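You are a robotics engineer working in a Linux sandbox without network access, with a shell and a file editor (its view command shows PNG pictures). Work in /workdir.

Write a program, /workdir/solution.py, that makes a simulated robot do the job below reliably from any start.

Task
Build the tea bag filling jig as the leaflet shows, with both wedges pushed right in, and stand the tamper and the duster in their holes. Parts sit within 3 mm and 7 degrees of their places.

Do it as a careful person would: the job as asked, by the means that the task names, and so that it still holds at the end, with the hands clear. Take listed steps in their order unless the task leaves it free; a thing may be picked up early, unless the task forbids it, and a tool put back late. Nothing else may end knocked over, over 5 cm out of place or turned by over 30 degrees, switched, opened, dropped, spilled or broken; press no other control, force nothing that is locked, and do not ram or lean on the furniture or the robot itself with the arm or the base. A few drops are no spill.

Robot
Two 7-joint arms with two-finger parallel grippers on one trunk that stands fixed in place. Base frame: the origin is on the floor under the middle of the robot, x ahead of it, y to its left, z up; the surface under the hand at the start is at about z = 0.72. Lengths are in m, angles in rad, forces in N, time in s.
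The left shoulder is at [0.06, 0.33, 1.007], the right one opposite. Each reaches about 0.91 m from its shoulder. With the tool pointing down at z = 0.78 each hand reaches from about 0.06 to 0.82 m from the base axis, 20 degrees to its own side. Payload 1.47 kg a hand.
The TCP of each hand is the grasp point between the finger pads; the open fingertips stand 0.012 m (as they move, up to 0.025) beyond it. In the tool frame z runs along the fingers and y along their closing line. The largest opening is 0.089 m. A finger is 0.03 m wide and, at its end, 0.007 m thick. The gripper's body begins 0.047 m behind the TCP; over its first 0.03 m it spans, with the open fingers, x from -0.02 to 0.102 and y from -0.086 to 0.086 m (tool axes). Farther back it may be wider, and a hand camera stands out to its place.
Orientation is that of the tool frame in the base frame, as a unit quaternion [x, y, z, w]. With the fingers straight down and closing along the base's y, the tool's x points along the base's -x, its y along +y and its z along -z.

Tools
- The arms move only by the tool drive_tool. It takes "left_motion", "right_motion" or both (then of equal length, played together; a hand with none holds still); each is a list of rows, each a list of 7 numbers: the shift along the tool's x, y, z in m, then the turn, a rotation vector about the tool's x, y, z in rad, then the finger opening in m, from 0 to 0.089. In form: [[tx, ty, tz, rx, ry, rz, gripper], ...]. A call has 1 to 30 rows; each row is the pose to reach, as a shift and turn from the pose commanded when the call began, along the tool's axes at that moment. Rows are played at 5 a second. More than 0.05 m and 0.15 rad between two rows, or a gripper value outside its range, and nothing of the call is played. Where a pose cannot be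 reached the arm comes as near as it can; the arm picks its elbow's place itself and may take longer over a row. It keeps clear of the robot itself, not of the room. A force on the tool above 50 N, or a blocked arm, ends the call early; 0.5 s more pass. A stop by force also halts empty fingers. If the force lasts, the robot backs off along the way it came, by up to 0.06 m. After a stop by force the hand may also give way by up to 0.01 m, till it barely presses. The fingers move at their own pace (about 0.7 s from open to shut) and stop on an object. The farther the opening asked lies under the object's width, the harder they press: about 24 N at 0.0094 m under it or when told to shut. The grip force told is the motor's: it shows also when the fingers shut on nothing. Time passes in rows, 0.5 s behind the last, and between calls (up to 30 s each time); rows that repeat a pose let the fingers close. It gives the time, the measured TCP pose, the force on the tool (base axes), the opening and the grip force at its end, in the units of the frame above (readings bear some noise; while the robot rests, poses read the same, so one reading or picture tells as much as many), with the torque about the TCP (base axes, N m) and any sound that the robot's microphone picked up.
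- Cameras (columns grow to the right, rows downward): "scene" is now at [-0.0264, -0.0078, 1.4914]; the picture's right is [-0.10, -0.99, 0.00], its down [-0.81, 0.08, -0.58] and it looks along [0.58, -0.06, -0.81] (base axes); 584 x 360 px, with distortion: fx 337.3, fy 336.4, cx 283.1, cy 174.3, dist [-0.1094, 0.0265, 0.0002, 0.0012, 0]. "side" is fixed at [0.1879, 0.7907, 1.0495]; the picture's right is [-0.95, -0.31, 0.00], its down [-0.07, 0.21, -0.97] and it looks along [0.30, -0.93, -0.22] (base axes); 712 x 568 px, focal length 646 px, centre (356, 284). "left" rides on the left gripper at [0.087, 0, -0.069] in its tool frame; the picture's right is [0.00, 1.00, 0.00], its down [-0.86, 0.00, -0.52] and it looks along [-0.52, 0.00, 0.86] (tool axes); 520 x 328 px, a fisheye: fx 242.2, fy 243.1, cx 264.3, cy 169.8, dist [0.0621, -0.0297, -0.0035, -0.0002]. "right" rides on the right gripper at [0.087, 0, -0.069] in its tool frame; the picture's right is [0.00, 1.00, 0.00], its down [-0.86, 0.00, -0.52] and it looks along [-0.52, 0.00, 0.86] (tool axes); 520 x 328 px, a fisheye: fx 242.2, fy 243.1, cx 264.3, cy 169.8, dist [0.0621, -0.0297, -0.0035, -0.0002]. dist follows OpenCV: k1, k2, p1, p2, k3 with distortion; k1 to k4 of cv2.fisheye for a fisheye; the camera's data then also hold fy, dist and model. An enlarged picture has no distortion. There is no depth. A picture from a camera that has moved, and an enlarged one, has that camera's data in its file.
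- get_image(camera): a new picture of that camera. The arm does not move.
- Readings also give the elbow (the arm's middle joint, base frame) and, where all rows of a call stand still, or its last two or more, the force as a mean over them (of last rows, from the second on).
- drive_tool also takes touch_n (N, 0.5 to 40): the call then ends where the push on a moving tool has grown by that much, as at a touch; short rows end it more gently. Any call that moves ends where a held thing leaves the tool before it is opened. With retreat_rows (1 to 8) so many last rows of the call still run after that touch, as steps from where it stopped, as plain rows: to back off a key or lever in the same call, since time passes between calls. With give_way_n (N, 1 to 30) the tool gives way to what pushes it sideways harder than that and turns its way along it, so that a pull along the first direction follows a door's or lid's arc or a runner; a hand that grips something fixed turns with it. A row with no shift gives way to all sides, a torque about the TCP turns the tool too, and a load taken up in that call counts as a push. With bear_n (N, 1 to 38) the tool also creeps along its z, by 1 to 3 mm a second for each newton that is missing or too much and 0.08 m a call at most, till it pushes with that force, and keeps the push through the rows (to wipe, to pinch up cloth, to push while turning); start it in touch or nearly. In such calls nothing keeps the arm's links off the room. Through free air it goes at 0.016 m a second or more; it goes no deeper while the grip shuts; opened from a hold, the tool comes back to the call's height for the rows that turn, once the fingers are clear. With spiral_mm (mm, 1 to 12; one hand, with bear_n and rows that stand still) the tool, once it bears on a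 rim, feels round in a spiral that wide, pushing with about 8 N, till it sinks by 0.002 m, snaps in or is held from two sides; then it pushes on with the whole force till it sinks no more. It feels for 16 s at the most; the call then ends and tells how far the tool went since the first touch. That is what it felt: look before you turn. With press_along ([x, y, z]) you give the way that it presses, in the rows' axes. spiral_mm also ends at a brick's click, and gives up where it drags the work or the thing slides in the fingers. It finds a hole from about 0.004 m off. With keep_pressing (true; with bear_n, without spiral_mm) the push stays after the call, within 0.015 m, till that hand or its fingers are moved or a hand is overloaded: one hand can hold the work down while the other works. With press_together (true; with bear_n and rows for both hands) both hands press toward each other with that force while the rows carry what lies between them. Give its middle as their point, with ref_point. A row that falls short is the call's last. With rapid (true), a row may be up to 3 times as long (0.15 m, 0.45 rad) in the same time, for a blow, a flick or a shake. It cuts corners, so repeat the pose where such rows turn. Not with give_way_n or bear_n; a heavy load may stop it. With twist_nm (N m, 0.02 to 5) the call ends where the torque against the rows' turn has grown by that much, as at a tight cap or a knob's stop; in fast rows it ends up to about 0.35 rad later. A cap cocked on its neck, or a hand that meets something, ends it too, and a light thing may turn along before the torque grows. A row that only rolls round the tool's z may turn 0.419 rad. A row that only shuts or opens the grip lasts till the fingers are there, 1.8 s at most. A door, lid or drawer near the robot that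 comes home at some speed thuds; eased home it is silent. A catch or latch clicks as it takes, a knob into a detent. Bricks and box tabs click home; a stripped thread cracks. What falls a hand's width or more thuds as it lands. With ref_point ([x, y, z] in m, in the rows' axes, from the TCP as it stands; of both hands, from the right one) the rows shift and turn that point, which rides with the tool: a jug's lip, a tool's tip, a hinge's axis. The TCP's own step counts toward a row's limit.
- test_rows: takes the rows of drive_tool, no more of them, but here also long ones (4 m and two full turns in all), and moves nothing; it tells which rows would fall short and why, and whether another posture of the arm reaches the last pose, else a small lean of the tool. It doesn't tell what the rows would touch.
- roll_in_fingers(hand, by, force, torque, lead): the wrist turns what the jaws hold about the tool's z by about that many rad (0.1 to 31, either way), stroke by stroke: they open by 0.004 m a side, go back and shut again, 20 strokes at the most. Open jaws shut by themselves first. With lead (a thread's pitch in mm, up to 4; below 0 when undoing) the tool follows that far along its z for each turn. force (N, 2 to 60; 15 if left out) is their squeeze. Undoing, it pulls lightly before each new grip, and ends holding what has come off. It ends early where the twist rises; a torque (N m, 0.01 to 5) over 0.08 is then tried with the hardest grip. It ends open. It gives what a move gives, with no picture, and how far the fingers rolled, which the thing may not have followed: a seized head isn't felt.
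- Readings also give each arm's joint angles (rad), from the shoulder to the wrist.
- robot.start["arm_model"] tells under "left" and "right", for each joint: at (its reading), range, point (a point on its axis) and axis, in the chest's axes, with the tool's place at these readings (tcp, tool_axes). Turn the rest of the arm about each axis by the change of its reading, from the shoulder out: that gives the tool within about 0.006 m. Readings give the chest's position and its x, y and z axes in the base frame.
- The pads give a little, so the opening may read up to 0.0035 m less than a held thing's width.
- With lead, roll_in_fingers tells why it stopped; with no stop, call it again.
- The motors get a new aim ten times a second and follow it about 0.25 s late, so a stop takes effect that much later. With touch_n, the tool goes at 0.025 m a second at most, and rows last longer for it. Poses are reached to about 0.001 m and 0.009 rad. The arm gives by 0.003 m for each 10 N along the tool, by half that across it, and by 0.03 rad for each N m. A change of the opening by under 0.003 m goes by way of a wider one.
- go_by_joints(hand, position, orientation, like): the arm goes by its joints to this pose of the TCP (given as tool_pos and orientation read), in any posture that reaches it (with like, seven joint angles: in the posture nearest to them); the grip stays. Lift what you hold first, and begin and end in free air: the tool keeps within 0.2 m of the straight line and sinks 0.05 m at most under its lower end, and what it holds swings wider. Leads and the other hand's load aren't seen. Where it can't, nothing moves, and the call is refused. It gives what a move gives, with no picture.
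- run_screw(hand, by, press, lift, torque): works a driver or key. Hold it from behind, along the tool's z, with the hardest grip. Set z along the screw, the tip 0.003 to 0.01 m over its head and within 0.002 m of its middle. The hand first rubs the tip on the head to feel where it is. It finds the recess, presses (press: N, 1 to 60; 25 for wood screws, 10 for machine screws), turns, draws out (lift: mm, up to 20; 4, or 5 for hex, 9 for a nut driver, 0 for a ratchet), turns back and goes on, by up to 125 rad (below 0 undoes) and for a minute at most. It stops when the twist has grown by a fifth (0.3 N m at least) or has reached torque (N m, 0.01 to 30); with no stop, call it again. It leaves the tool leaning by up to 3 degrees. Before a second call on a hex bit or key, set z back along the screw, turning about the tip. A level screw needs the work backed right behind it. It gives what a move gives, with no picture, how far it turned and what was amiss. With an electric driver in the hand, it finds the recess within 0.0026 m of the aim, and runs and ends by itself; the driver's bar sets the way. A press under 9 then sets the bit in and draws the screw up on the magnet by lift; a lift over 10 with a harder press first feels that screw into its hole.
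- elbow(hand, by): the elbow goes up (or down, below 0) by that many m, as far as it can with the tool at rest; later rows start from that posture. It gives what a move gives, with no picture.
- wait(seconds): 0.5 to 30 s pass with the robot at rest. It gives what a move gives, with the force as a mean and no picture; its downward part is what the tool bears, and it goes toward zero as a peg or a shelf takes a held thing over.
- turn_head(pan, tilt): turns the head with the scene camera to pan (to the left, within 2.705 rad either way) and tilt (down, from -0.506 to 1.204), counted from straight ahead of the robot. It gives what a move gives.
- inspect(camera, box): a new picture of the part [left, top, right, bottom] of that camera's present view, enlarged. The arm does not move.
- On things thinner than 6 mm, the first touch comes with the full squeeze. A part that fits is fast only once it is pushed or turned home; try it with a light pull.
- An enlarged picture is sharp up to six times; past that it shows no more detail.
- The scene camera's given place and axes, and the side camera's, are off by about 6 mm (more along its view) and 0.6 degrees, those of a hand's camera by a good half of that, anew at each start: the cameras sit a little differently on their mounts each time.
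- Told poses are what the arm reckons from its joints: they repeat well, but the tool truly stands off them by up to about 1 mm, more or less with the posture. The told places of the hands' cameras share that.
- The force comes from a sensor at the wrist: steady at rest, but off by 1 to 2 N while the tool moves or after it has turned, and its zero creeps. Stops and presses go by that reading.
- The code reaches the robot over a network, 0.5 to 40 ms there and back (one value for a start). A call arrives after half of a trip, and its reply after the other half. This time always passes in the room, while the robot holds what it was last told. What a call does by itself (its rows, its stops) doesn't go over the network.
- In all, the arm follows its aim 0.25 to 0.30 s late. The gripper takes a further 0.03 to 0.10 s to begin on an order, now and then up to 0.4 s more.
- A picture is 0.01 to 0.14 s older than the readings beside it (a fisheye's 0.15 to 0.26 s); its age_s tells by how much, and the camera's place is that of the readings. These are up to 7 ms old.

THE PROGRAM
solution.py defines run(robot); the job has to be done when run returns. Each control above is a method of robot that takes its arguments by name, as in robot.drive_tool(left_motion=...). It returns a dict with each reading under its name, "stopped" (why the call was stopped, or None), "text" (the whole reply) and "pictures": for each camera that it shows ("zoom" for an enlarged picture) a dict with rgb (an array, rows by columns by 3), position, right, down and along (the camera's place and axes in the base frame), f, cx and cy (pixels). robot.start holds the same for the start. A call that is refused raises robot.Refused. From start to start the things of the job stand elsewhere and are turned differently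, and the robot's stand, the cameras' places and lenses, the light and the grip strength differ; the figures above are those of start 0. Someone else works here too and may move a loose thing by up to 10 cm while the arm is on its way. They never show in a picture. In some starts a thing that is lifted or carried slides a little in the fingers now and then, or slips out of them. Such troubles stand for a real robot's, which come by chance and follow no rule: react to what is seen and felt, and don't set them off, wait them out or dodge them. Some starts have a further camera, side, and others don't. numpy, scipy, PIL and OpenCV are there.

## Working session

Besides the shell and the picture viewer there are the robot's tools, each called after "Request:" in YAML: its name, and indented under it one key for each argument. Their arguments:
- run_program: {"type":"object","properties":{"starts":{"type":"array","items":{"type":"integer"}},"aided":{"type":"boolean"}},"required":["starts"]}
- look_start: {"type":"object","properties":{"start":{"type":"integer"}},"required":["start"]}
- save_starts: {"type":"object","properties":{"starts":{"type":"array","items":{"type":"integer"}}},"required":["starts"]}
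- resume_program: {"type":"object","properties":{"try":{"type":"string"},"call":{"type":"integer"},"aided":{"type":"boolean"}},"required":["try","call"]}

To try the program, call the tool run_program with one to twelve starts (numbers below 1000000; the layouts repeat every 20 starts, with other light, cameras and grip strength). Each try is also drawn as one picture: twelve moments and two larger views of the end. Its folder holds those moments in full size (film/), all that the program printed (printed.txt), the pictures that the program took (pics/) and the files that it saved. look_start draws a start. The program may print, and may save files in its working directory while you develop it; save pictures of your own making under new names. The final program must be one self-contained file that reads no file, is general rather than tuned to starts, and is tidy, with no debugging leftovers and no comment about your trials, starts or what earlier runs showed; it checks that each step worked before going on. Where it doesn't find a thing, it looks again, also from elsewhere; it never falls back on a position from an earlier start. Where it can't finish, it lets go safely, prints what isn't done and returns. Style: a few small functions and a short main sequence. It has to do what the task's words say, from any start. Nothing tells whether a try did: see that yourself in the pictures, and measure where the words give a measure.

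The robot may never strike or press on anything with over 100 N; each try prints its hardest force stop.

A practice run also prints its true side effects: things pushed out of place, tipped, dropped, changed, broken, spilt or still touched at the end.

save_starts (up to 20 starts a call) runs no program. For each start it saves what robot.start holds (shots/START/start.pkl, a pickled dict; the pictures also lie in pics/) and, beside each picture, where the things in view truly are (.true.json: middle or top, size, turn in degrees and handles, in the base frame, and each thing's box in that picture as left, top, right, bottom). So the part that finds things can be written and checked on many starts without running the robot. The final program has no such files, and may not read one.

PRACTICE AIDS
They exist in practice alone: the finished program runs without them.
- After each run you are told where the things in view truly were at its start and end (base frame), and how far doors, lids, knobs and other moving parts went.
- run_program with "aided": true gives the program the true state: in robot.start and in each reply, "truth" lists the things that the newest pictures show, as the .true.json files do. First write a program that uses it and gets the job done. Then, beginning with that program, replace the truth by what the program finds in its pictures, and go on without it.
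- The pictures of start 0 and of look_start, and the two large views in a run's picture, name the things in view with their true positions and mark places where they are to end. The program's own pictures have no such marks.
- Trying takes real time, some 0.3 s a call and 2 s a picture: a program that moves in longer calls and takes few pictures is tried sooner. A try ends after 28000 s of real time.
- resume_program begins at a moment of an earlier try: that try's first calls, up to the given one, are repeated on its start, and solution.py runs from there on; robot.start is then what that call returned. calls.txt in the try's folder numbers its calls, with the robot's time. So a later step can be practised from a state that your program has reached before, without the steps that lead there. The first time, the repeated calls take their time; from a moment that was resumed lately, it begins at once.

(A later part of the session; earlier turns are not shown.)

```bash
cd /workdir; cat src/f_bench.py src/g_survey.py src/h_find.py
```

```text
# ---------------------------------------------------------------- the bench: what is known, and getting about

class Bench:
    """The two hands and all things on the table.  jig is the base's pose; table is where it stood at first."""

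    def __init__(self, robot):
        self.robot, self.readings = robot, dict(robot.start)
        self.hands = [Hand(robot, name, self.readings) for name in ("right", "left")]
        self.jig = self.table = None
        self.things, self.surveyed, self.at_first, self.tried = [], False, None, []
        self.mounts = {camera: np.eye(4) for camera in ("scene", "right", "left")}
        self.head, self.sightings = None, []

    def enlarge(self, camera, box):
        picture = self.robot.inspect(camera=camera, box=[int(v) for v in box])["pictures"]["zoom"]
        balls = np.vstack([hand.joints.balls(hand.reading("joint angles")[None])[0] for hand in self.hands])
        return View(picture, self.mounts[camera]).mask([(hand.shape, hand.pose) for hand in self.hands], balls)

    def look(self, camera, points):
        """An enlarged picture of the points."""
        lens = self.robot.start["pictures"][camera]
        poses = {"scene": self.head, **{hand.name: hand.pose @ LENS for hand in self.hands}}
        local = carry(inverse(poses[camera] @ self.mounts[camera]), points)
        radius = np.arctan2(np.linalg.norm(local[:, :2], axis=1), local[:, 2])[:, None]
        radius = np.tan(np.minimum(radius, 1)) if camera == "scene" else radius
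        pixels = lens["f"] * unit(local[:, :2]) * radius * (1 + lens["dist"][0] * radius ** 2) + (lens["cx"], lens["cy"])
        size, edge = np.array(lens["rgb"].shape[1::-1]), np.array([0 if camera == "scene" else 70, 0])
        low, high = np.maximum(pixels.min(axis=0) - 6, edge), np.minimum(pixels.max(axis=0) + 6, size - edge)
        middle = np.clip((low + high) / 2, 30, size - 30)
        return self.enlarge(camera, np.r_[np.minimum(low, middle - 30), np.maximum(high, middle + 30)])

    def of_kind(self, *kinds):
        return [thing for thing in self.things if thing.kind in kinds]

    def missing(self, *kinds):
        return any(len(self.of_kind(kind)) < LOOKS[kind][0] for kind in kinds)

    def seated(self, thing):
        return any(sits(thing.kind, thing.pose, self.jig @ seat) for seat in seats(thing.kind))

    def loose(self, *kinds):
        return [thing for thing in self.of_kind(*kinds) if not self.seated(thing)]

    def bodies(self, *but):
        """All that stands on the table, without the things named and those in a hand."""
        held = [hand.load for hand in self.hands]
        found = [thing.body for thing in self.things if thing not in but and thing not in held]
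        return found if self.surveyed else found + [(UNSURVEYED, self.table)]

    def walls(self, hand):
        return [(SURROUNDINGS, self.table), (PARKED[-hand.side], np.eye(4))]

    def room(self, hand, poses, angles):
        """For each posture: the gap of hand and load to the things on the table, and of the whole arm to the walls."""
        dots = np.vstack([hand.shape.dots] + ([carry(hand.grasp, SHAPES[hand.load.kind].dots)] if hand.load else []))
        dots, walls = carry(poses, dots), self.walls(hand)
        return (np.minimum(least_gaps(dots, self.bodies(), 0.04), dots[..., 2].min(axis=1) - self.jig[2, 3]),
                np.minimum(least_gaps(dots, walls, 0.04), link_room(hand.joints, angles, walls)))

    def lifts(self, hand, pose, seed=None):
        """Some poses in free air straight above a pose, with their joint angles."""
        poses = np.array([shifted(pose, Z * height) for height in np.arange(0, 0.25, 0.02)])
        angles, costs = hand.joints.solve(poses, seed)
        if seed is not None:
            angles[0], costs[0] = seed, 0
        free = np.isfinite(costs) & (self.room(hand, poses, angles)[0] > 0.024)
        return list(zip(poses[free], angles[free]))[:7:2]

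    def shortfall(self, hand, postures):
        """By how much the arm comes nearer to things than wanted while its joints run through the postures."""
        path = np.vstack([np.linspace(a, b, 2 + int(np.max(np.abs(b - a) * (30, 30, 20, 30, 15, 15, 6))))
                          for a, b in zip(postures, postures[1:])])
        poses, share = hand.joints.forward(path)[0], np.linspace(0, 1, len(path))
        if poses[:, 2, 3].min() < poses[[0, -1], 2, 3].min() - 0.04:
            return np.inf
        table, walls = self.room(hand, poses, path)
        ends = np.minimum(walls[0] + 0.05 * share, walls[-1] + 0.05 * (1 - share))
        if table.min() < 0.014 or walls.min() < min(0.005, ends.min() - 0.003):
            return np.inf
        return max(0, np.max(np.minimum(ends, 0.025) - walls), 0.02 - table.min())

    def route(self, hand, goal):
        """A way to a pose: up, across by the joints (if need be with a detour), and down."""
        pairs = list(product(self.lifts(hand, hand.aim, hand.reading("joint angles")), self.lifts(hand, goal)))
        pairs.sort(key=lambda pair: pair[0][0][2, 3] + pair[1][0][2, 3])
        chance, best = np.random.default_rng(0), (np.inf, None)
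        for trial in range(200 if pairs else 0):
            route = list(pairs[trial % len(pairs)])
            if trial >= len(pairs):
                via = route[0][1] + (route[1][1] - route[0][1]) * chance.uniform(0, 1, 7)
                via += chance.normal(0, 0.2, 7) * (1, 1, 0, 1, 0, 0, 0)
                route.insert(1, (hand.joints.forward(via[None])[0][0], via))
                climb = route[1][0][2, 3] - max(route[0][0][2, 3], route[2][0][2, 3])
                if climb > trial * MM or not np.isfinite(hand.joints.solve(route[1][0][None], via)[1][0]):
                    continue
            best = min(best, (self.shortfall(hand, [angles for _, angles in route]), route), key=lambda b: b[0])
            if best[0] <= 0.0002 * max(5, trial - len(pairs)):
                break
        if best[1] is None:
            raise Trouble(f"the {hand.name} hand has no free way")
        return best[1]

    def go(self, hand, goal):
        route, hand.parked = self.route(hand, goal), False
        stop = route[0][0][2, 3] > hand.aim[2, 3] + MM and hand.move(route[0][0], speed=0.15)
        for pose, angles in route[1:]:
            stop = stop or hand.swing(pose, angles)
        if route[-1][0][2, 3] > goal[2, 3] + MM:
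            stop = stop or (hand.move(goal, touch_n=8) if hand.load else hand.move(goal))
        if stop:
            raise Trouble(f"the {hand.name} hand was stopped on its way ({stop})")
        if np.abs(hand.pose - goal).max() > 0.03:
            raise Trouble(f"the {hand.name} hand did not get to its goal")

    def travel(self, hand, goal):
        """Bring a hand to a pose in free air, with the other one out of the way."""
        for other in self.hands:
            if other is not hand:
                self.park(other)
        self.go(hand, goal)

    def park(self, hand):
        if not hand.parked:
            y = 0.38 if hand.side > 0 else np.clip(self.table[1, 3] - 0.36, -0.44, -0.37)
            self.go(hand, frame((0.26, y, 1.06), Z * np.pi) @ POINTING_DOWN)
            hand.parked = True

    def awkwardness(self, hand, poses, gap):
        """How awkward each pose is; infinite where it is out of reach or leaves less than the gap to things."""
        angles, costs = hand.joints.solve(np.array(poses))
        table, walls = self.room(hand, np.array(poses), angles)
        return np.where((table > gap) & (walls > 0.015), costs, np.inf)

    def vantage(self, hand, target, heading, distance):
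        """A free pose from which the hand's camera looks at the target, about along the heading."""
        options = []
        for swerve, pitch, scale in product((0, -20, 20, -45, 45), (65, 55, 75, 45), (1, 0.85, 1.15)):
            pose = frame(turn=Z * (heading + swerve * DEG)) @ frame(turn=Y * (pitch - 59) * DEG) @ POINTING_DOWN
            pose = shifted(pose, target - carry(pose @ LENS, Z * distance * scale))
            options.append((pose, abs(swerve) / 40 + abs(pitch - 65) / 30 + 3 * abs(scale - 1)))
        costs = self.awkwardness(hand, [pose for pose, _ in options], 0.035) + [cost for _, cost in options]
        return options[costs.argmin()][0] if np.isfinite(costs.min()) else None

# ---------------------------------------------------------------- pictures of the table

def outline(pose, xs, ys, zs):
    return carry(pose, block(xs, ys, zs) * MM)


def find_base(bench):
    """The jig's rough pose from the head's camera."""
    shape = SHAPES["base"]
    height, width = bench.robot.start["pictures"]["scene"]["rgb"].shape[:2]
    for pan, tilt in ((-0.15, 0.95), (-0.4, 0.9), (0.15, 0.9)):
        bench.hands[0].call("turn_head", pan=pan, tilt=tilt)
        bench.hands[0].rest()
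        view = bench.enlarge("scene", (0.25 * width, 0.15 * height, 0.75 * width, 0.75 * height))
        match = search(shape, frame((0.6, -0.05, TABLE_Z)), [view], spread_of((130, 130, 1), (0.1, 0.1, 1)), most=5000)
        match = search(shape, match.pose, [view], spread_of((6, 6, 0.5), (0.1, 0.1, 4)))
        if match.quality > 0.55:
            bench.head = view.told
            return match.pose
    raise Trouble("the jig's base is not to be seen")


def calibrate(bench, camera, view):
    """With one more view of the base, work out anew the jig's pose and how the cameras sit on their mounts."""
    shape = SHAPES["base"]
    far = 5 if any(name == camera != "scene" for name, *_ in bench.sightings) else 18
    match = search(shape, bench.jig, [view], spread_of((far, far, far / 2), (0.4, 0.4, 0.5)), most=3000)
    if DEBUG: print(camera, round(match.quality, 2), round(match.seen, 2), fmt(match.pose))  #dev
    if match.quality < 0.65 or match.seen < 0.25:
        return
    index = view.visible(shape, match.pose)
    pixels, normals, _ = view.trace(carry(match.pose, shape.points[index]), shape.tangents[index] @ match.pose[:3, :3].T)
    offsets, clear = edge_offsets(view, pixels, normals, 1.5)
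    weights = np.sqrt(50 * clear / len(index)) / (1 + (2 * offsets) ** 2)
    bench.sightings.append((camera, view, shape.points[index], pixels + offsets[:, None] * normals,
                            normals * weights[:, None]))
    spreads = np.ravel([np.repeat((3 * MM, 0.35 * DEG), 3) * (2 if name == "scene" else 1) for name in bench.mounts])

    def unpack(values):
        mounts = [frame(v[:3], v[3:]) for v in values[4:].reshape(-1, 6)]
        return frame(values[:3], Z * values[3]), dict(zip(bench.mounts, mounts))

    def errors(values):
        jig, mounts = unpack(values)
        misses = [values[4:] / spreads, [(values[2] - TABLE_Z) / MM]]
        for name, seen, points, edges, across in bench.sightings:
            seen.pose = seen.told @ mounts[name]
            misses.append(np.sum((seen.project(carry(jig, points)) - edges) * across, axis=1))
        return np.concatenate(misses)

    bench.jig, bench.mounts = unpack(least_squares(errors, np.r_[bench.jig[:3, 3], 0, 0 * spreads], x_scale=0.01).x)
    bench.table = bench.jig


# Where the left hand's camera looks (the right one's mirrors it): heading, distance, target and width of the picture.
VANTAGES = ((15, 450, (-80, 220), (20, 440)), (90, 450, (-80, 250), (0, 440)), (90, 300, (0, -40), (-180, 180)),
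            (-90, 300, (0, 40), (-180, 180)), (-80, 450, (-80, 170), (-160, 400)))


def table_pictures(bench, swerve=0):
    """Pictures of the table, each with its camera: from the head, and from each hand in several directions."""
    bench.surveyed = False
    for hand in bench.hands[::-1]:
        bench.park(hand)
        if hand.opening < WIDE_OPEN:
            hand.set_fingers(WIDE_OPEN)
    for y in (-290, 0, 270):
        yield "scene", bench.look("scene", outline(bench.table, TABLE_X, (y - 180, y + 180), (0, 150)))
    for hand, (heading, distance, (x, y), ys) in product(bench.hands[::-1], VANTAGES):
        target = carry(bench.table, np.array([x, hand.side * y, 0]) * MM)
        pose = bench.vantage(hand, target, hand.side * (heading + swerve) * DEG, distance * MM)
        if pose is not None and attempt(bench.travel, hand, pose):
            hand.rest()
            yield hand.name, bench.look(hand.name, outline(bench.table, TABLE_X, hand.side * np.array(ys), (0, 100)))
    bench.surveyed = True


def first_views(bench):
    """Find the base, calibrate the cameras on it, and return views of the whole table."""
    bench.jig = bench.table = find_base(bench)
    for camera in bench.mounts:
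        calibrate(bench, camera, bench.look(camera, carry(bench.jig, SHAPES["base"].corners * 1.2)))
    pictures = []
    for camera, view in table_pictures(bench):
        calibrate(bench, camera, view)
        pictures.append((camera, view))
    for camera, view in pictures:
        view.pose = view.told @ bench.mounts[camera]
    return [view for _, view in pictures]


# ---------------------------------------------------------------- finding the things

WOOD, BLUE, RED, BROWN, GREY = (0.3, 1.0), (-2, -0.25), (0.7, 2), (0.12, 0.8), (-0.15, 0.15)     # ranges of warmth

# For each kind: how many there are, the turn after which it looks the same, its colour, and points (mm) that show it.
LOOKS = {
    "bar": (1, 180, WOOD, [(0, 0, 11), *block((-165, -62, 62, 165), (-20, 20), (11,))]),
    "tool rack": (1, 360, WOOD, [(0, 0, 23), *block((-22, 22), (-100, -55, 58, 100), (23,))]),
    "funnel rack": (1, 90, WOOD, [(0, 0, 29), *block((-52, 52), (-20, 20), (29,)), *block((-20, 20), (-52, 52), (29,))]),
    "upright": (2, 180, WOOD, [(0, 0, 90), (0, 0, 121), *block((0,), (-14, 14), (35, 85))]),
    "holder": (4, 180, BLUE, [(0, 0, 10), *block((-19, 19), (-11, 11), (10,))]),
    "duster": (1, 0, RED, [(0, 0, 45), (0, 0, 32)]),
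    "tamper": (1, 0, BROWN, [(0, 0, 82), (0, 0, 55)]),
    "funnel": (4, 0, GREY, [(0, 0, 65), (0, 0, 45)]),
    "wedge": (2, 360, BROWN, [(10, 0, 10), (15, 0, 6), (-5, 0, 5)]),
}
RACK_PLACES = {"upright": [("tool rack", (0, y, 4), np.pi / 2) for y in (85, 30)],
               "tamper": [("tool rack", (0, -25, 4), 0)], "duster": [("tool rack", (0, -80, 4), 0)],
               "funnel": [("funnel rack", place, 0) for place in block((-42, 42), (-42, 42), (4,))]}
ON_THE_TABLE, ANYHOW = spread_of((10, 10, 0.5), (0.3, 0.3, 12)), spread_of((6, 6, 4), (8, 8, 8))
UNCHANGED, LIKELY, CERTAIN = 0.95, 1.1, 1.25     # marks of a match


def coloured(views, points, colour):
    """The share of sightings in which each set of points has the colour."""
    tints = warmth(views, points)
    return np.sum((tints > colour[0]) & (tints < colour[1]), axis=(0, 2)) / (np.isfinite(tints).sum(axis=(0, 2)) + 0.1)


def table_grid(bench, step):
    xs, ys = (np.arange(*span, step / MM) for span in (TABLE_X, TABLE_Y))
    return carry(bench.table, block(xs, ys, (0,)) * MM).reshape(len(xs), len(ys), 3)


def with_colour(kind, poses, views, share=1.0):
    """Those poses at which the views show the kind's colour."""
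    colour, cores = LOOKS[kind][2:]
    least = share * {BLUE: 0.35, WOOD: 0.7}.get(colour, 0.6)
    return poses[coloured(views, carry(poses, np.array(cores) * MM), colour) > least] if len(poses) else poses


def standing_poses(bench, kind, views, step):
    """Poses on the table at which the views' colours allow a thing of this kind to stand."""
    _, period, colour, cores = LOOKS[kind]
    core = np.array(cores[0]) * MM
    spots = table_grid(bench, step).reshape(-1, 1, 3) + Z * core[2]
    spots = spots[(coloured(views, spots, colour) > 0.25 + 0.17 * (colour != BLUE)) & (least_gaps(spots, bench.bodies(), 0.01) > 2 * MM)]
    turns = np.arange(0, max(period, 1) * DEG, min(1.2 * step / SHAPES[kind].radius, 15 * DEG))
    poses = np.repeat([[frame(turn=Z * turn) @ frame(-core) for turn in turns]], len(spots), axis=0)
    poses[:, :, :3, 3] += spots
    return with_colour(kind, poses.reshape(-1, 4, 4), views)


class Ground:
    """The heights at which a falling thing meets something: with and without what is up on the uprights."""
    STEP = 2 * MM

    def __init__(self, bench):
        self.grid = table_grid(bench, self.STEP)
        self.into, self.layers = inverse(frame(self.grid[0, 0], turn_of(bench.table))), np.repeat([self.grid[..., 2]], 2, 0)
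        for shape, pose in bench.bodies():
            tops = shape.exits(carry(inverse(pose), self.grid.reshape(-1, 3)), carry(inverse(pose), 100 * Z))
            layers = self.layers[int(lowest(shape, pose) > TABLE_Z + 0.05):]
            np.maximum(layers, self.grid[..., 2] + (100 - TABLE_Z) * tops.reshape(layers.shape[1:]), out=layers)

    def under(self, points, layer):
        cells = (carry(self.into, points.reshape(-1, 3))[:, :2] / self.STEP).round().astype(int)
        cells = np.clip(cells, 0, np.array(self.grid.shape[:2]) - 1).T.reshape(2, *points.shape[:-1])
        return self.layers[layer, cells[0], cells[1]]

    def settle(self, shape, poses, layer):
        """Let each pose down and tip it until it rests."""
        dots = shape.dots[::1 + len(shape.dots) // 150]
        turns, middles = poses[:, :3, :3], carry(poses, dots.mean(axis=0)[None])
        for angle in 16 * DEG * 0.75 ** np.arange(11):
            arms = (dots - dots.mean(axis=0)) @ turns.transpose(0, 2, 1)
            sunk = self.under(middles + arms, layer) - arms[..., 2]
            lever = arms[np.arange(len(arms)), sunk.argmax(axis=1)]
            turns = Rotation.from_rotvec(unit(np.cross(lever, Z)) * angle).as_matrix() @ turns
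        middles[:, 0, 2] = sunk.max(axis=1)
        return poses_of(turns, middles[:, 0] - turns @ dots.mean(axis=0))


def unexplained(views, bodies):
    """Copies of the views that leave out the edges of the bodies."""
    copies = [copy(view) for view in views]
    for view in copies:
        known = np.zeros(view.free.shape, np.uint8)
        for shape, pose in bodies:
            for pixel in view.project(carry(pose, shape.points[view.visible(shape, pose, bodies)])):
                cv2.circle(known, pixel.round().astype(int), 1 + int(2 * MM * view.scale(pose[:3, 3])), 1, -1)
        view.free = view.free & (known == 0)
    return copies


def clutter(views, bodies, places, radius):
    """How thickly edges that none of the bodies explains lie round each place."""
    found = []
    for view, bare in zip(views, unexplained(views, bodies)):
        edges = np.linalg.norm(view.field(1), axis=2) ** 2 * bare.free
        density = cv2.GaussianBlur(edges, (0, 0), 0.35 * radius * view.scale(places.mean(axis=0)))
        found.append(np.where(view.shows(places, bodies), lookup(density, view.project(places))[:, 0], np.nan))
    return np.nansum(found, axis=0) / (np.isfinite(found).sum(axis=0) + 1)


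def strange_places(bench, ground, views, radius):
    """The places where such edges have grown most since the first survey, each with its layer of the ground."""
    grid = ground.grid[::4, ::4].reshape(-1, 3)
    places, layers = np.tile(grid, (2, 1)), np.repeat((0, 1), len(grid))
    places[:, 2] = ground.under(places, layers) + 0.012
    growth = clutter(views, bench.bodies(), places, radius) - clutter(*bench.at_first, places, radius)
    for _ in range(12):
        best = growth.argmax()
        log("   strange", np.round(carry(inverse(bench.jig), places[best]) * 1000), layers[best], round(growth[best], 2))  #dev
        yield places[best], layers[best]
        growth[np.linalg.norm(places - places[best], axis=1) < max(0.8 * radius, 0.03)] = -1


def dropped_poses(shape, rest, ground, place, layer):
    """Many poses in which a thing may have come to lie near a place, much as in one of its rests."""
    chance, count = np.random.default_rng(0), 5000
    shifts = chance.uniform(-1, 1, (count, 3)) * (0.015 + 0.5 * shape.radius)
    turns = Rotation.from_rotvec(Z * chance.uniform(0, 2 * np.pi, (count, 1))).as_matrix()
    return ground.settle(shape, poses_of(turns, place + shifts) @ rest, layer)


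def mark_of(shape, match, views, blockers):
    """How far the views bear a match out, from 0 to 2."""
    total, length = 0.0, 1e-9
    for view in views:
        index = view.visible(shape, match.pose, blockers)
        if len(index):
            fitting, weight = agreement(view, carry(match.pose, shape.points[index]),
                                        shape.tangents[index] @ match.pose[:3, :3].T, 1)
            total, length = total + fitting * weight @ shape.lengths[index], length + weight @ shape.lengths[index]
    return (total / length + match.quality) * min(1, match.seen / 0.3)


def matches_among(bench, shape, poses, views, step, count, spread=ON_THE_TABLE):
    """Fits that start from the most promising poses, each with its mark."""
    poses, marks = shortlist(shape, np.reshape(poses, (-1, 4, 4)), views, step)
    middles, found = carry(poses, shape.middle[None])[:, 0], []
    while len(found) < count and np.any(marks > 0.15):
        best = marks.argmax()
        marks[np.linalg.norm(middles - middles[best], axis=1) < max(0.015, 0.25 * shape.radius)] = 0
        match = fit(shape, poses[best], views, spread, bench.bodies(), 1.2 * step, frame(middles[best]))
        found.append((mark_of(shape, match, views, bench.bodies()), match.pose))
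    return found


def match_lists(bench, kind, views, earlier):
    """Lists of matches for things: in racks and seats, as they were earlier, standing elsewhere, and fallen."""
    shape, bare = SHAPES[kind], unexplained(views, bench.bodies())
    step = 0.008 if shape.radius > 0.08 else 0.005
    places = [rack.pose @ frame(np.array(place) * MM, Z * turn)
              for name, place, turn in RACK_PLACES.get(kind, ()) for rack in bench.of_kind(name)]
    yield matches_among(bench, shape, places, bare, step, 8)
    yield matches_among(bench, shape, standing_poses(bench, kind, views, step), bare, step, 2 * LOOKS[kind][0] + 3)
    if bench.at_first and kind in DEPTHS:
        for pose in earlier + [bench.jig @ seat for seat in seats(kind)]:
            match = search(shape, pose, bare, ANYHOW, bench.bodies(), most=5000)
            yield [(mark_of(shape, match, bare, bench.bodies()), match.pose)]
        ground = Ground(bench)
        for place, layer in strange_places(bench, ground, views, shape.radius):
            seeing = [k for k, view in enumerate(views) if view.shows(place[None], bench.bodies())[0]]
            for rest in rests(kind) if seeing else ():
                poses = with_colour(kind, dropped_poses(shape, rest, ground, place, layer), [views[k] for k in seeing], 0.5)
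                yield matches_among(bench, shape, poses, [bare[k] for k in seeing], 0.004 + 0.02 * shape.radius, 1, ANYHOW)


def adopt(bench, kind, matches, least):
    """Add the best matches that do not run into what is known, till there are enough things of the kind."""
    for mark, pose in sorted(matches, key=lambda pair: -pair[0]):
        thing, dots = Thing(kind, pose), carry(pose, SHAPES[kind].dots)
        if mark > least and bench.missing(kind):
            room = least_gaps(dots[None, dots[:, 2] > thing.middle[2]], bench.bodies(), 0.01)[0]
            apart = all(np.linalg.norm(other.middle - thing.middle) > 0.012 for other in bench.of_kind(kind))
            if apart and (room > -4 * MM or bench.seated(thing)):
                log("   adopt", kind, round(mark, 2), round(room * 1000), fmt(inverse(bench.jig) @ pose))  #dev
                bench.things.append(thing)


def seek(bench, views, lost=()):
    """Look in the views for all that is missing; the search for a kind ends early on matches that leave no doubt."""
    for kind in filter(bench.missing, LOOKS):
        matches = []
        for found in match_lists(bench, kind, views, [thing.pose for thing in lost if thing.kind == kind]):
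            matches += found
            log("   find", kind, sorted((round(float(m), 2) for m, _ in found), reverse=True)[:7])  #dev
            adopt(bench, kind, found, CERTAIN)
            if not bench.missing(kind):
                break
        adopt(bench, kind, matches, LIKELY)


def follow_base(bench, views):
    """Move the jig, with all that is seated in it, to where the views show its base."""
    jig = [thing for thing in bench.things if thing.kind == "base" or bench.seated(thing)]
    for reach in (4, 50):
        match = search(SHAPES["base"], bench.jig, views, spread_of((reach, reach, 0.3), (0.05, 0.05, 0.5 + reach / 6)),
                       [thing.body for thing in jig[1:]] if reach < 10 else (), most=5000)
        log("   base", round(match.quality, 2), fmt(inverse(bench.jig) @ match.pose))  #dev
        if match.quality > 0.6:
            for thing in jig:
                thing.pose = match.pose @ inverse(bench.jig) @ thing.pose
            bench.jig = match.pose
            return


def still_there(bench, thing, views):
    shape, others = SHAPES[thing.kind], bench.bodies(thing)
    match = fit(shape, thing.pose, views, spread_of((2, 2, 1), (1, 1, 2)), others)
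    log("   stock", thing.kind, bench.seated(thing), round(match.quality, 2), round(mark_of(shape, match, views, others), 2), fmt(inverse(thing.pose) @ match.pose))  #dev
    thing.pose = match.pose
    return mark_of(shape, match, views, others) > UNCHANGED


def take_stock(bench, swerves=(0, 25, -25)):
    """Look over the table again, if need be from other sides too: keep what is in its place and seek the rest."""
    for swerve in swerves:
        views = [view for _, view in table_pictures(bench, swerve)]
        keep_survey(bench, views)  #dev
        follow_base(bench, views)
        lost = [thing for thing in bench.things[1:] if not still_there(bench, thing, views)]
        bench.things = [thing for thing in bench.things if thing not in lost]
        seek(bench, views, lost)
        if not bench.missing(*LOOKS):
            return


def survey(bench):
    """Find everything for the first time."""
    views = first_views(bench)
    keep_survey(bench, views)  #dev
    bench.things = [Thing("base", bench.jig)]
    seek(bench, views)
    if bench.missing(*LOOKS):
        take_stock(bench, (25, -25))
    for view in views:
        view.filtered.clear()
    bench.at_first = views, bench.bodies()
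```

```bash
cd /workdir; cat src/i_plan.py src/j_work.py src/k_main.py
```

```text
# ---------------------------------------------------------------- choosing what to move, and how

@dataclass
class Plan:
    cost: float
    hand: Hand
    thing: Thing
    grip: Grip
    up: Stance
    down: Stance


def way_out(bench, thing, pose):
    """The least level shift after which a thing can be lifted from a pose without meeting another, or None."""
    shape = SHAPES[thing.kind]
    gaps = [(body, min(clearance(shape, pose, [body], 0.01) - 1.5 * MM, MM)) for body in bench.bodies(thing)]
    sunk = min(gap for _, gap in gaps) < -6 * MM
    for reach, turn in [(0, 0), *product(() if sunk else (0.015, 0.03, 0.05, 0.08), (180, 135, 225, 90, 270))]:
        shift = carry(frame(turn=Z * turn * DEG), X * reach)
        path = [shift * share + Z * 4 * MM for share in (0.25, 0.5, 0.75)] + [shift + Z * z for z in np.arange(1, 11) / 100]
        if all(clearance(shape, shifted(pose, step), [body], 0.01) > gap for step in path for body, gap in gaps):
            return shift
    return None


def sites(bench, thing, pose, fetching):
    """For each hand, its stances for taking a thing from a pose (those tried before cost more) or for leaving it."""
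    if fetching and way_out(bench, thing, pose) is None:
        return []
    table = min(bench.jig[2, 3], lowest(SHAPES[thing.kind], pose))
    found = [Site(hand.joints, thing.kind, pose, bench.bodies(thing), bench.walls(hand), table, fetching)
             for hand in bench.hands]
    for site, tool in product(found, bench.tried if fetching else ()):
        site.costs += 0.7 * np.all(np.abs(site.tools - tool) < (0.4, 0.4, 0.4, 0.02), axis=(2, 3))
    return found


def cheapest(plans):
    return min(filter(None, plans), key=lambda plan: plan.cost, default=None)


def transfer(bench, thing, sources, targets, lifting=True):
    """The best plan for moving a thing between two lists of sites, or None."""
    found = [(hand, *best_transfer(thing.kind, source, target, lifting))
             for hand, source, target in zip(bench.hands, sources, targets)]
    return cheapest(Plan(cost, hand, thing, *rest) for hand, cost, *rest in found if np.isfinite(cost))


def direct(bench, thing, pose, lifting=True):
    return transfer(bench, thing, sites(bench, thing, thing.pose, True), sites(bench, thing, pose, False), lifting)


def free_places(bench, thing, count, shun=()):
    """The roomiest places on the table, well apart and not near the things to be shunned."""
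    places = carry(bench.table, block(range(-170, 41, 10), range(-350, 351, 10), (0,)) * MM)
    bodies = bench.bodies(thing) + [(SURROUNDINGS, bench.table)]
    marks = least_gaps(places[:, None] + np.array([Z * 0.01, Z * 0.07]), bodies, 0.1)
    roomy, found = marks > SHAPES[thing.kind].radius * 0.7 + 0.01, []
    marks -= 0.05 * np.linalg.norm(places - thing.middle, axis=1)
    roomy &= least_gaps(places[:, None], [other.body for other in shun], 0.2) > 0.09 + SHAPES[thing.kind].radius
    while len(found) < count and roomy.any():
        found.append(places[roomy][marks[roomy].argmax()])
        roomy &= np.linalg.norm(places - found[-1], axis=1) > 0.08
    return found


def spots(bench, thing, place, rest):
    """The poses in which a thing can rest at a place in one way."""
    headings = 8 if rest[2, 2] < 0.99 else max(1, 8 // SPINS[thing.kind])
    poses = [frame(place, Z * k * np.pi / 4) @ rest for k in range(headings)]
    return [pose for pose in poses if clearance(SHAPES[thing.kind], pose, bench.bodies(thing), 0.01) > 8 * MM]


def stopover(bench, thing, goal=None, shun=()):
    """A plan that takes a thing to a free spot on the table, from where it can go on to the goal."""
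    sources, targets = sites(bench, thing, thing.pose, True), goal is not None and sites(bench, thing, goal, False)
    for rest, place in product(rests(thing.kind), free_places(bench, thing, 3, shun)):
        plans = []
        for spot in spots(bench, thing, place, rest):
            plan = transfer(bench, thing, sources, sites(bench, thing, spot, False))
            onward = plan and (transfer(bench, thing, sites(bench, thing, spot, True), targets) if targets else plan)
            if onward:
                plans.append(replace(plan, cost=plan.cost + onward.cost))
        if plans:
            return cheapest(plans)
    return None


def slide(bench, thing, goal):
    """A plan that slides a thing a little, to where it can be taken to the goal."""
    targets = sites(bench, thing, goal, False)
    for shift in (-0.012, -0.007, 0.012, -0.02):
        pose = shifted(thing.pose, X * shift)
        if (clearance(SHAPES[thing.kind], pose, bench.bodies(thing), 0.01) > 3 * MM
                and transfer(bench, thing, sites(bench, thing, pose, True), targets)):
            return direct(bench, thing, pose, lifting=False)
    return None


def astray(bench, thing):
    """Whether a loose part has fallen over or lies on the jig."""
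    return thing.pose[2, 2] < 0.99 or clearance(*thing.body, [bench.things[0].body], 0.01) < 2 * MM


def make_way(bench, things, goal):
    """Plans, or None, for a first move that helps one of the things to the goal, the plainest first."""
    for thing in things:
        yield slide(bench, thing, goal) if thing.kind == "bar" else stopover(bench, thing, goal)
    for thing in things:
        if astray(bench, thing):
            for place in free_places(bench, thing, 1):
                yield stopover(bench, thing, shifted(rests(thing.kind)[0], place))
    gaps = {other: min(clearance(*other.body, [thing.body], 0.1) for thing in things if thing is not other)
            for other in bench.loose(*DEPTHS) if other.kind != "bar" and things != [other]}
    for other in sorted(gaps, key=gaps.get):
        if gaps[other] < 0.08:
            yield stopover(bench, other, shun=things)


def next_move(bench, kind, seat):
    """A plan that fills the seat or, if no part can be taken there as things stand, makes way for one."""
    things = [thing for thing in bench.loose(kind) if astray(bench, thing)] or bench.loose(kind)
    plan = cheapest(direct(bench, thing, seat) for thing in things)
    return plan or next(filter(None, make_way(bench, things, seat)), None)


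# ---------------------------------------------------------------- picking a part up and setting it in

CARRIERS = {"bar": ("base", "upright"), "wedge": ("upright", "bar"), "funnel": ("upright", "bar")}     # else the base
HELD = spread_of((1.2, 1, 1.2), (0.5, 1, 0.5))                          # how a part may sit, in the tool frame
SLID, SLID_FAR = spread_of((4, 1, 4), (0.7, 5, 0.7)), spread_of((6, 1, 9), (0.7, 7, 0.7))
PECKS = MM * np.array([(0, 0, 0)] + [(sign * x, sign * y, 0) for x, y in ((0, 1), (1.3, 0), (0, 2), (1.3, 1), (1.3, -1), (2.5, 0))
                                     for sign in (1, -1)])
PINCHED = 32 * MM                                                       # a tenon with a wedge's head against it
HEAD_END, FINGER_THICK, RIGHT_IN = 19.5 * MM, 6.2 * MM, 1.6 * MM


def around(kind, pose, margin):
    shape = SHAPES[kind]
    return carry(pose, block(*np.c_[shape.low - margin, shape.high + margin]))


def pick(bench, plan):
    hand, thing, shape = plan.hand, plan.thing, SHAPES[plan.thing.kind]
    bench.tried.append(plan.up.tool)
    hand.set_fingers(plan.grip.width + plan.up.slack)
    bench.travel(hand, shifted(plan.up.tool, Z * 0.07))
    hand.rest()
    view = bench.look(hand.name, around(thing.kind, plan.up.part, 0.015))
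    match = search(shape, plan.up.part, [view], spread_of((3, 3, 0.7), (0.4, 0.4, 3)), bench.bodies(thing))
    if match.quality < 0.7:
        match = search(shape, match.pose, [view], spread_of((5, 5, 1.5), (3, 3, 6)), bench.bodies(thing), most=4000)
    keep("pick", thing.kind, match.pose, [view], hand, bench)  #dev
    log("pick", thing.kind, hand.name, "moved", fmt(inverse(plan.up.part) @ match.pose), round(match.quality, 2), round(match.seen, 2))  #dev
    if match.quality < 0.55:
        bench.things.remove(thing)
        raise Trouble(f"the {thing.kind} is not where it was")
    thing.pose = match.pose
    if hand.steer(thing.pose @ plan.grip.tool, touch_n=5):
        raise Trouble(f"the fingers met something on the way to the {thing.kind}")
    hand.set_fingers(plan.grip.width - 12 * MM)
    hand.load, hand.grip, hand.grasp = thing, plan.grip, inverse(plan.grip.tool)
    if abs(hand.reading("finger_gap") + MM - plan.grip.width) > 4 * MM:
        raise Trouble(f"the fingers did not close on the {thing.kind}")
    out = way_out(bench, thing, plan.up.part)
    if out.any():
        hand.move(*(shifted(hand.aim, shift + Z * 4 * MM) for shift in (0, out)), speed=0.03, touch_n=6)


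@lru_cache(None)
def carrier_shape(kinds):
    return joined([(SHAPES[kind], seat) for kind in kinds for seat in seats(kind) or [np.eye(4)]])


def close_views(bench, hand, thing, pose, seat):
    """Views of a thing near its seat from the hand and the head, their poses corrected by what carries the seat."""
    kinds = CARRIERS.get(thing.kind, ("base",))
    points = np.vstack([around(thing.kind, pose, 0.01), around(thing.kind, seat, 0.03)])
    blockers = bench.bodies(thing, *bench.of_kind(*kinds)) + [(SHAPES[thing.kind], pose)]
    spread = spread_of((1.6, 4 if thing.kind == "wedge" else 1.6, 1.6), (0.2, 0.2, 0.2))
    hand.rest()
    views = [bench.look(camera, points) for camera in (hand.name, "scene")]
    matches = [search(carrier_shape(kinds), bench.jig, [view], spread, blockers, frame(seat[:3, 3])) for view in views]
    for view, match in zip(views, matches):
        log("  reg", fmt(inverse(frame(seat[:3, 3])) @ match.pose @ inverse(bench.jig) @ frame(seat[:3, 3])), round(match.quality, 2), round(match.seen, 2))  #dev
        if match.quality > 0.5 and match.seen > 0.05:
            view.pose = bench.jig @ inverse(match.pose) @ view.pose
    if max((match.quality for match in matches if match.seen > 0.05), default=1) < 0.5:
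        raise Trouble("the jig is not where it was")
    return views


def sight_load(bench, hand, views, tool):
    """Measure how the part sits in the fingers; tool is the hand's pose as the views have it."""
    thing, shape, guess = hand.load, SHAPES[hand.load.kind], tool @ hand.grasp
    match = search(shape, guess, views, HELD, bench.bodies(), tool, most=300)
    overlap = carry(guess, shape.corners)[:, 2].max() - lowest(hand.shape, tool)
    for sunk in (0, *np.arange(0.016, overlap - 0.005, 0.018)):
        if match.quality < 0.88:
            slid = search(shape, shifted(guess, -Z * sunk), views, SLID_FAR if sunk else SLID, bench.bodies(), tool, 4000)
            if slid.quality > match.quality + 0.09 and slid.seen > 0.7 * match.seen:
                log("  slid", fmt(inverse(tool) @ slid.pose @ inverse(hand.grasp)), round(slid.quality, 2), round(match.quality, 2))  #dev
                match = slid
    keep("held", thing.kind, match.pose, views, hand, bench)  #dev
    log("  held", fmt(inverse(tool) @ match.pose @ inverse(hand.grasp)), round(match.quality, 2), round(match.seen, 2))  #dev
    if match.quality < 0.5 or not hand.holding:
        raise Trouble(f"the {thing.kind} is not seen in the hand")
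    hand.grasp = inverse(tool) @ match.pose


def sight_seat(bench, hand, seat):
    """Measure the part in the hand against its seat; gives the seat's pose as the arm reckons it."""
    views = close_views(bench, hand, hand.load, hand.load_pose, seat)
    correction = views[0].pose @ inverse(views[0].told @ bench.mounts[hand.name])
    sight_load(bench, hand, views, correction @ hand.pose)
    log("  vs seat", fmt(inverse(seat) @ correction @ hand.load_pose))  #dev
    return inverse(correction) @ seat


def feel_down(hand, home, clear):
    """Lower the part into its seat, slowly through the mouth, and tell whether it met the floor there."""
    hand.steer(shifted(home, Z * clear), touch_n=6)
    caught = hand.steer(shifted(home, Z * (clear - 8 * MM)), speed=0.008, touch_n=6)
    landed = not caught and hand.steer(shifted(home, -Z * 8 * MM), speed=0.015, touch_n=6)
    return bool(landed) and hand.pose[2, 3] - home[2, 3] < 6 * MM


def lower_in(bench, hand, seat):
    """Line the part up over its seat and lower it by touch; where it catches, try again a little to the side."""
    kind = hand.load.kind
    clear = DEPTHS[kind] + 3 * MM
    bench.travel(hand, hand.placing(seat, Z * (clear + 0.028)))
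    for pecks in (PECKS[:2], PECKS[:7], PECKS):
        hand.steer(hand.placing(sight_seat(bench, hand, seat), Z * (clear + 6 * MM)), touch_n=6)
        home = hand.placing(sight_seat(bench, hand, seat))
        for side in pecks:
            if feel_down(hand, shifted(home, side), clear) and hand.holding:
                return
            short = hand.pose[2, 3] - home[2, 3]
            log("  CAUGHT", kind, round(short * 1000, 1))  #dev
            hand.rise(max(clear - short, 2 * MM), speed=0.04, touch_n=12)
            if not hand.holding:
                raise Trouble(f"the {kind} has slipped out")
            if short < 0:
                break
    raise Trouble(f"the {kind} does not go in")


def slide_in(bench, hand, seat):
    """Feel for the bar with the wedge, then slide the wedge's tip into the tenon just above it."""
    out = seat[:3, 0]
    clear = out * (DEPTHS["wedge"] + 3 * MM)
    bench.travel(hand, hand.placing(seat, clear + Z * 0.025))
    for _ in range(4):
        hand.steer(hand.placing(sight_seat(bench, hand, seat), clear + Z * 7 * MM), touch_n=3)
        home = hand.placing(sight_seat(bench, hand, seat))
        hand.steer(*(shifted(home, clear + Z * z * MM) for z in (3, -4)), speed=0.01, touch_n=2)
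        home[2, 3] = hand.pose[2, 3] + 0.6 * MM
        hand.steer(shifted(home, clear))
        hand.steer(shifted(home, out * 12.5 * MM), speed=0.02, touch_n=3)
        aim = sight_seat(bench, hand, seat)
        if sits("wedge", hand.load_pose, aim):
            return
        log("  CAUGHT wedge", fmt(inverse(aim) @ hand.load_pose))  #dev
        hand.steer(shifted(home, clear), touch_n=6)
    raise Trouble("the wedge does not go in")


def set_down(bench, hand, spot):
    """Put the part in the hand on the table by touch."""
    bench.travel(hand, hand.placing(spot, Z * 0.03))
    hand.rest()
    sight_load(bench, hand, [bench.look(hand.name, around(hand.load.kind, hand.load_pose, 0.025))], hand.pose)
    if not hand.steer(*(hand.placing(spot, Z * height) for height in (0.008, -0.008)), touch_n=3):
        raise Trouble(f"the {hand.load.kind} does not meet the table")
    if np.abs(hand.load_pose - spot)[:3, 3].max() > 8 * MM:
        raise Trouble(f"the {hand.load.kind} met something on its way down")
    hand.grasp = inverse(hand.pose) @ spot


def release(hand, slack):
    hand.load.pose = hand.load_pose
    hand.set_fingers(hand.grip.width + slack)
    hand.load = None
    hand.rise(0.08, speed=0.08)


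def standing_out(wedge, seat):
    return (inverse(seat) @ wedge.pose)[0, 3]


def confirm(bench, hand, thing, seat):
    """See that a part has stayed in its seat."""
    wedge = thing.kind == "wedge"
    guess = seat @ frame(X * standing_out(thing, seat) * wedge)
    views = close_views(bench, hand, thing, guess, seat)
    spread = spread_of((5 if wedge else 1.5, 1.5, 2), (1, 1, 1.5))
    match = search(SHAPES[thing.kind], guess, views, spread, bench.bodies(thing), guess)
    keep("seated", thing.kind, match.pose, views, hand, bench)  #dev
    log("  seated", fmt(inverse(seat) @ match.pose), round(match.quality, 2), round(match.seen, 2))  #dev
    thing.pose = match.pose
    if match.quality < 0.55 or not sits(thing.kind, thing.pose, seat):
        raise Trouble(f"the {thing.kind} is not in its seat")


def bring(bench, kind, seat):
    """Set a part of this kind into the seat or, if none can be taken there as things stand, make way for one."""
    plan = next_move(bench, kind, seat)
    if plan is None:
        raise Trouble(f"there is no way to bring a {kind} to its seat")
    hand, thing, goal = plan.hand, plan.thing, plan.down.part
    log("PLAN", kind, thing.kind, hand.name, round(plan.cost, 2), fmt(inverse(bench.jig) @ plan.up.part), fmt(inverse(bench.jig) @ goal))  #dev
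    pick(bench, plan)
    if sits(kind, goal, seat):
        (slide_in if kind == "wedge" else lower_in)(bench, hand, goal)
    elif thing.kind == "bar":
        hand.move(shifted(hand.aim, (goal - plan.up.part)[:3, 3]), speed=0.015, touch_n=8)
    else:
        set_down(bench, hand, goal)
    release(hand, plan.down.slack)
    if sits(kind, goal, seat):
        confirm(bench, hand, thing, goal)


def reach_down(bench, seat, opening, offset):
    """Lower the fingers of the handier arm to a wedge's height, closing along it, this far out from its seat."""
    options = []
    for hand, turn, lean in product(bench.hands, np.radians((-90, 90)), np.radians((0, 10, 20, 30))):
        tips = frame(carry(seat, X * offset + Z * (11.5 + 5 * np.tan(lean)) * MM), -Y * lean) @ frame(turn=turn_of(seat))
        pose = tips @ frame(Z * fingertip(PINCHED), Z * turn) @ POINTING_DOWN
        cost = bench.awkwardness(hand, [shifted(pose, Z * height) for height in (0.04, 0.08)], 0).sum()
        options.append((cost + 0.5 * hand.parked + 2 * lean, hand, pose))
    cost, hand, pose = min(options, key=lambda option: option[0])
    if not np.isfinite(cost):
        raise Trouble("the wedge is out of reach")
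    hand.set_fingers(opening)
    bench.travel(hand, shifted(pose, Z * 0.03))
    if hand.steer(pose, touch_n=4):
        raise Trouble("the fingers met something on the way to the wedge")
    return hand, shifted(pose, -seat[:3, 0] * offset)


def pinch_home(bench, wedge, seat):
    """Squeeze the wedge's head against the tenon in small steps, so that the loose frame does not rock."""
    short, middle, out = standing_out(wedge, seat), HEAD_END - PINCHED / 2, seat[:3, 0]
    hand, pose = reach_down(bench, seat, PINCHED + short + 14 * MM, middle + short / 2)
    log("PINCH", hand.name, round(short * 1000, 1))  #dev
    for left in np.linspace(short, 0, 1 + max(1, int(short / 0.0033))):
        hand.opening = PINCHED + left + MM
        hand.steer(shifted(pose, out * (middle + max(left - MM, 0) / 2)), speed=0.005)
    hand.set_fingers(0)
    hand.rest()
    short, wedge.pose = hand.reading("finger_gap") - PINCHED, seat
    hand.set_fingers(PINCHED + 18 * MM)
    hand.rise(0.06, speed=0.08)
    confirm(bench, hand, wedge, seat)
    if abs(short) > MM:
        raise Trouble("the wedge is not right in")
    wedge.pose = seat @ frame(X * short)


def nudge_home(bench, wedge, seat):
    """Push a wedge that has crept out back with the shut fingers; the funnels leave no room to pinch it."""
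    home, out = HEAD_END + FINGER_THICK, seat[:3, 0]
    hand, pose = reach_down(bench, seat, 0, home + standing_out(wedge, seat) + 6 * MM)
    log("NUDGE", hand.name, round(standing_out(wedge, seat) * 1000, 1))  #dev
    hand.steer(shifted(pose, out * home), speed=0.005, touch_n=4)
    hand.steer(shifted(pose, out * (home + 6 * MM)))
    hand.rise(0.06, speed=0.08)
    wedge.pose = seat
    confirm(bench, hand, wedge, seat)
    if standing_out(wedge, seat) > RIGHT_IN:
        raise Trouble("the wedge is not right in")


# ---------------------------------------------------------------- the job

SETBACKS, STEPS = 12, 60                     # the most that the program goes through


def open_steps(bench):
    """What is still to do, in the leaflet's order: a name, a function and its arguments."""
    for kind in DEPTHS:
        places = [bench.jig @ seat for seat in seats(kind)]
        things = [next((thing for thing in bench.of_kind(kind) if sits(kind, thing.pose, seat)), None) for seat in places]
        for thing, seat in zip(things, places):
            if thing is None:
                yield f"{kind} to be set in", bring, kind, seat
        for thing, seat in zip(things, places):
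            if thing and kind == "wedge" and standing_out(thing, seat) > RIGHT_IN:
                crowded = any(np.linalg.norm(other.middle - thing.middle) < 0.08 for other in bench.of_kind("funnel"))
                yield "wedge to be pushed right in", nudge_home if crowded else pinch_home, thing, seat


def put_aside(bench, hand):
    """Set the part in the hand down on a free spot, in a way that the present grip allows."""
    thing = hand.load
    poses = [spot for rest, place in product(rests(thing.kind), free_places(bench, thing, 3))
             for spot in spots(bench, thing, place, rest)]
    tools = [hand.placing(pose, Z * 0.03) for pose in poses]
    costs = bench.awkwardness(hand, tools, 0.02) + [10 * (1 + tool[2, 2]) for tool in tools] if poses else [np.inf]
    set_down(bench, hand, poses[np.argmin(costs)] if np.isfinite(np.min(costs)) else thing.pose)


def free_hands(bench):
    """Leave nothing in the hands, and lift them clear."""
    for hand in bench.hands:
        if hand.holding and not attempt(put_aside, bench, hand) and hand.holding:
            hand.rise(-0.2, touch_n=3)
        if hand.load:
            release(hand, 10 * MM)


def build(bench):
    """Work through the leaflet, taking stock after each setback and once the last part is in."""
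    setbacks, checked = 0, False
    for _ in range(STEPS):
        name, action, *arguments = next(open_steps(bench), (None, None))
        if (action is None and checked) or setbacks == SETBACKS or (action is bring and not bench.loose(arguments[0])):
            break
        if action: snapshot(bench, name.split()[0])  #dev
        checked = action is None or (checked and action is not bring)
        if action is None or not attempt(action, bench, *arguments):
            setbacks += action is not None
            free_hands(bench)
            attempt(take_stock, bench)


def run(robot):
    robot = Spy(robot)  #dev
    bench = Bench(robot)
    if "STATE" in globals(): bench = restore(robot, STATE)  #dev
    if bench.surveyed or attempt(survey, bench):
        build(bench)
        for hand in bench.hands:
            attempt(bench.park, hand)
    undone = [step[0] for step in open_steps(bench)] if bench.things else ["everything"]
    print("Not done: " + ", ".join(undone) + "." if undone else "The jig is built.")
```

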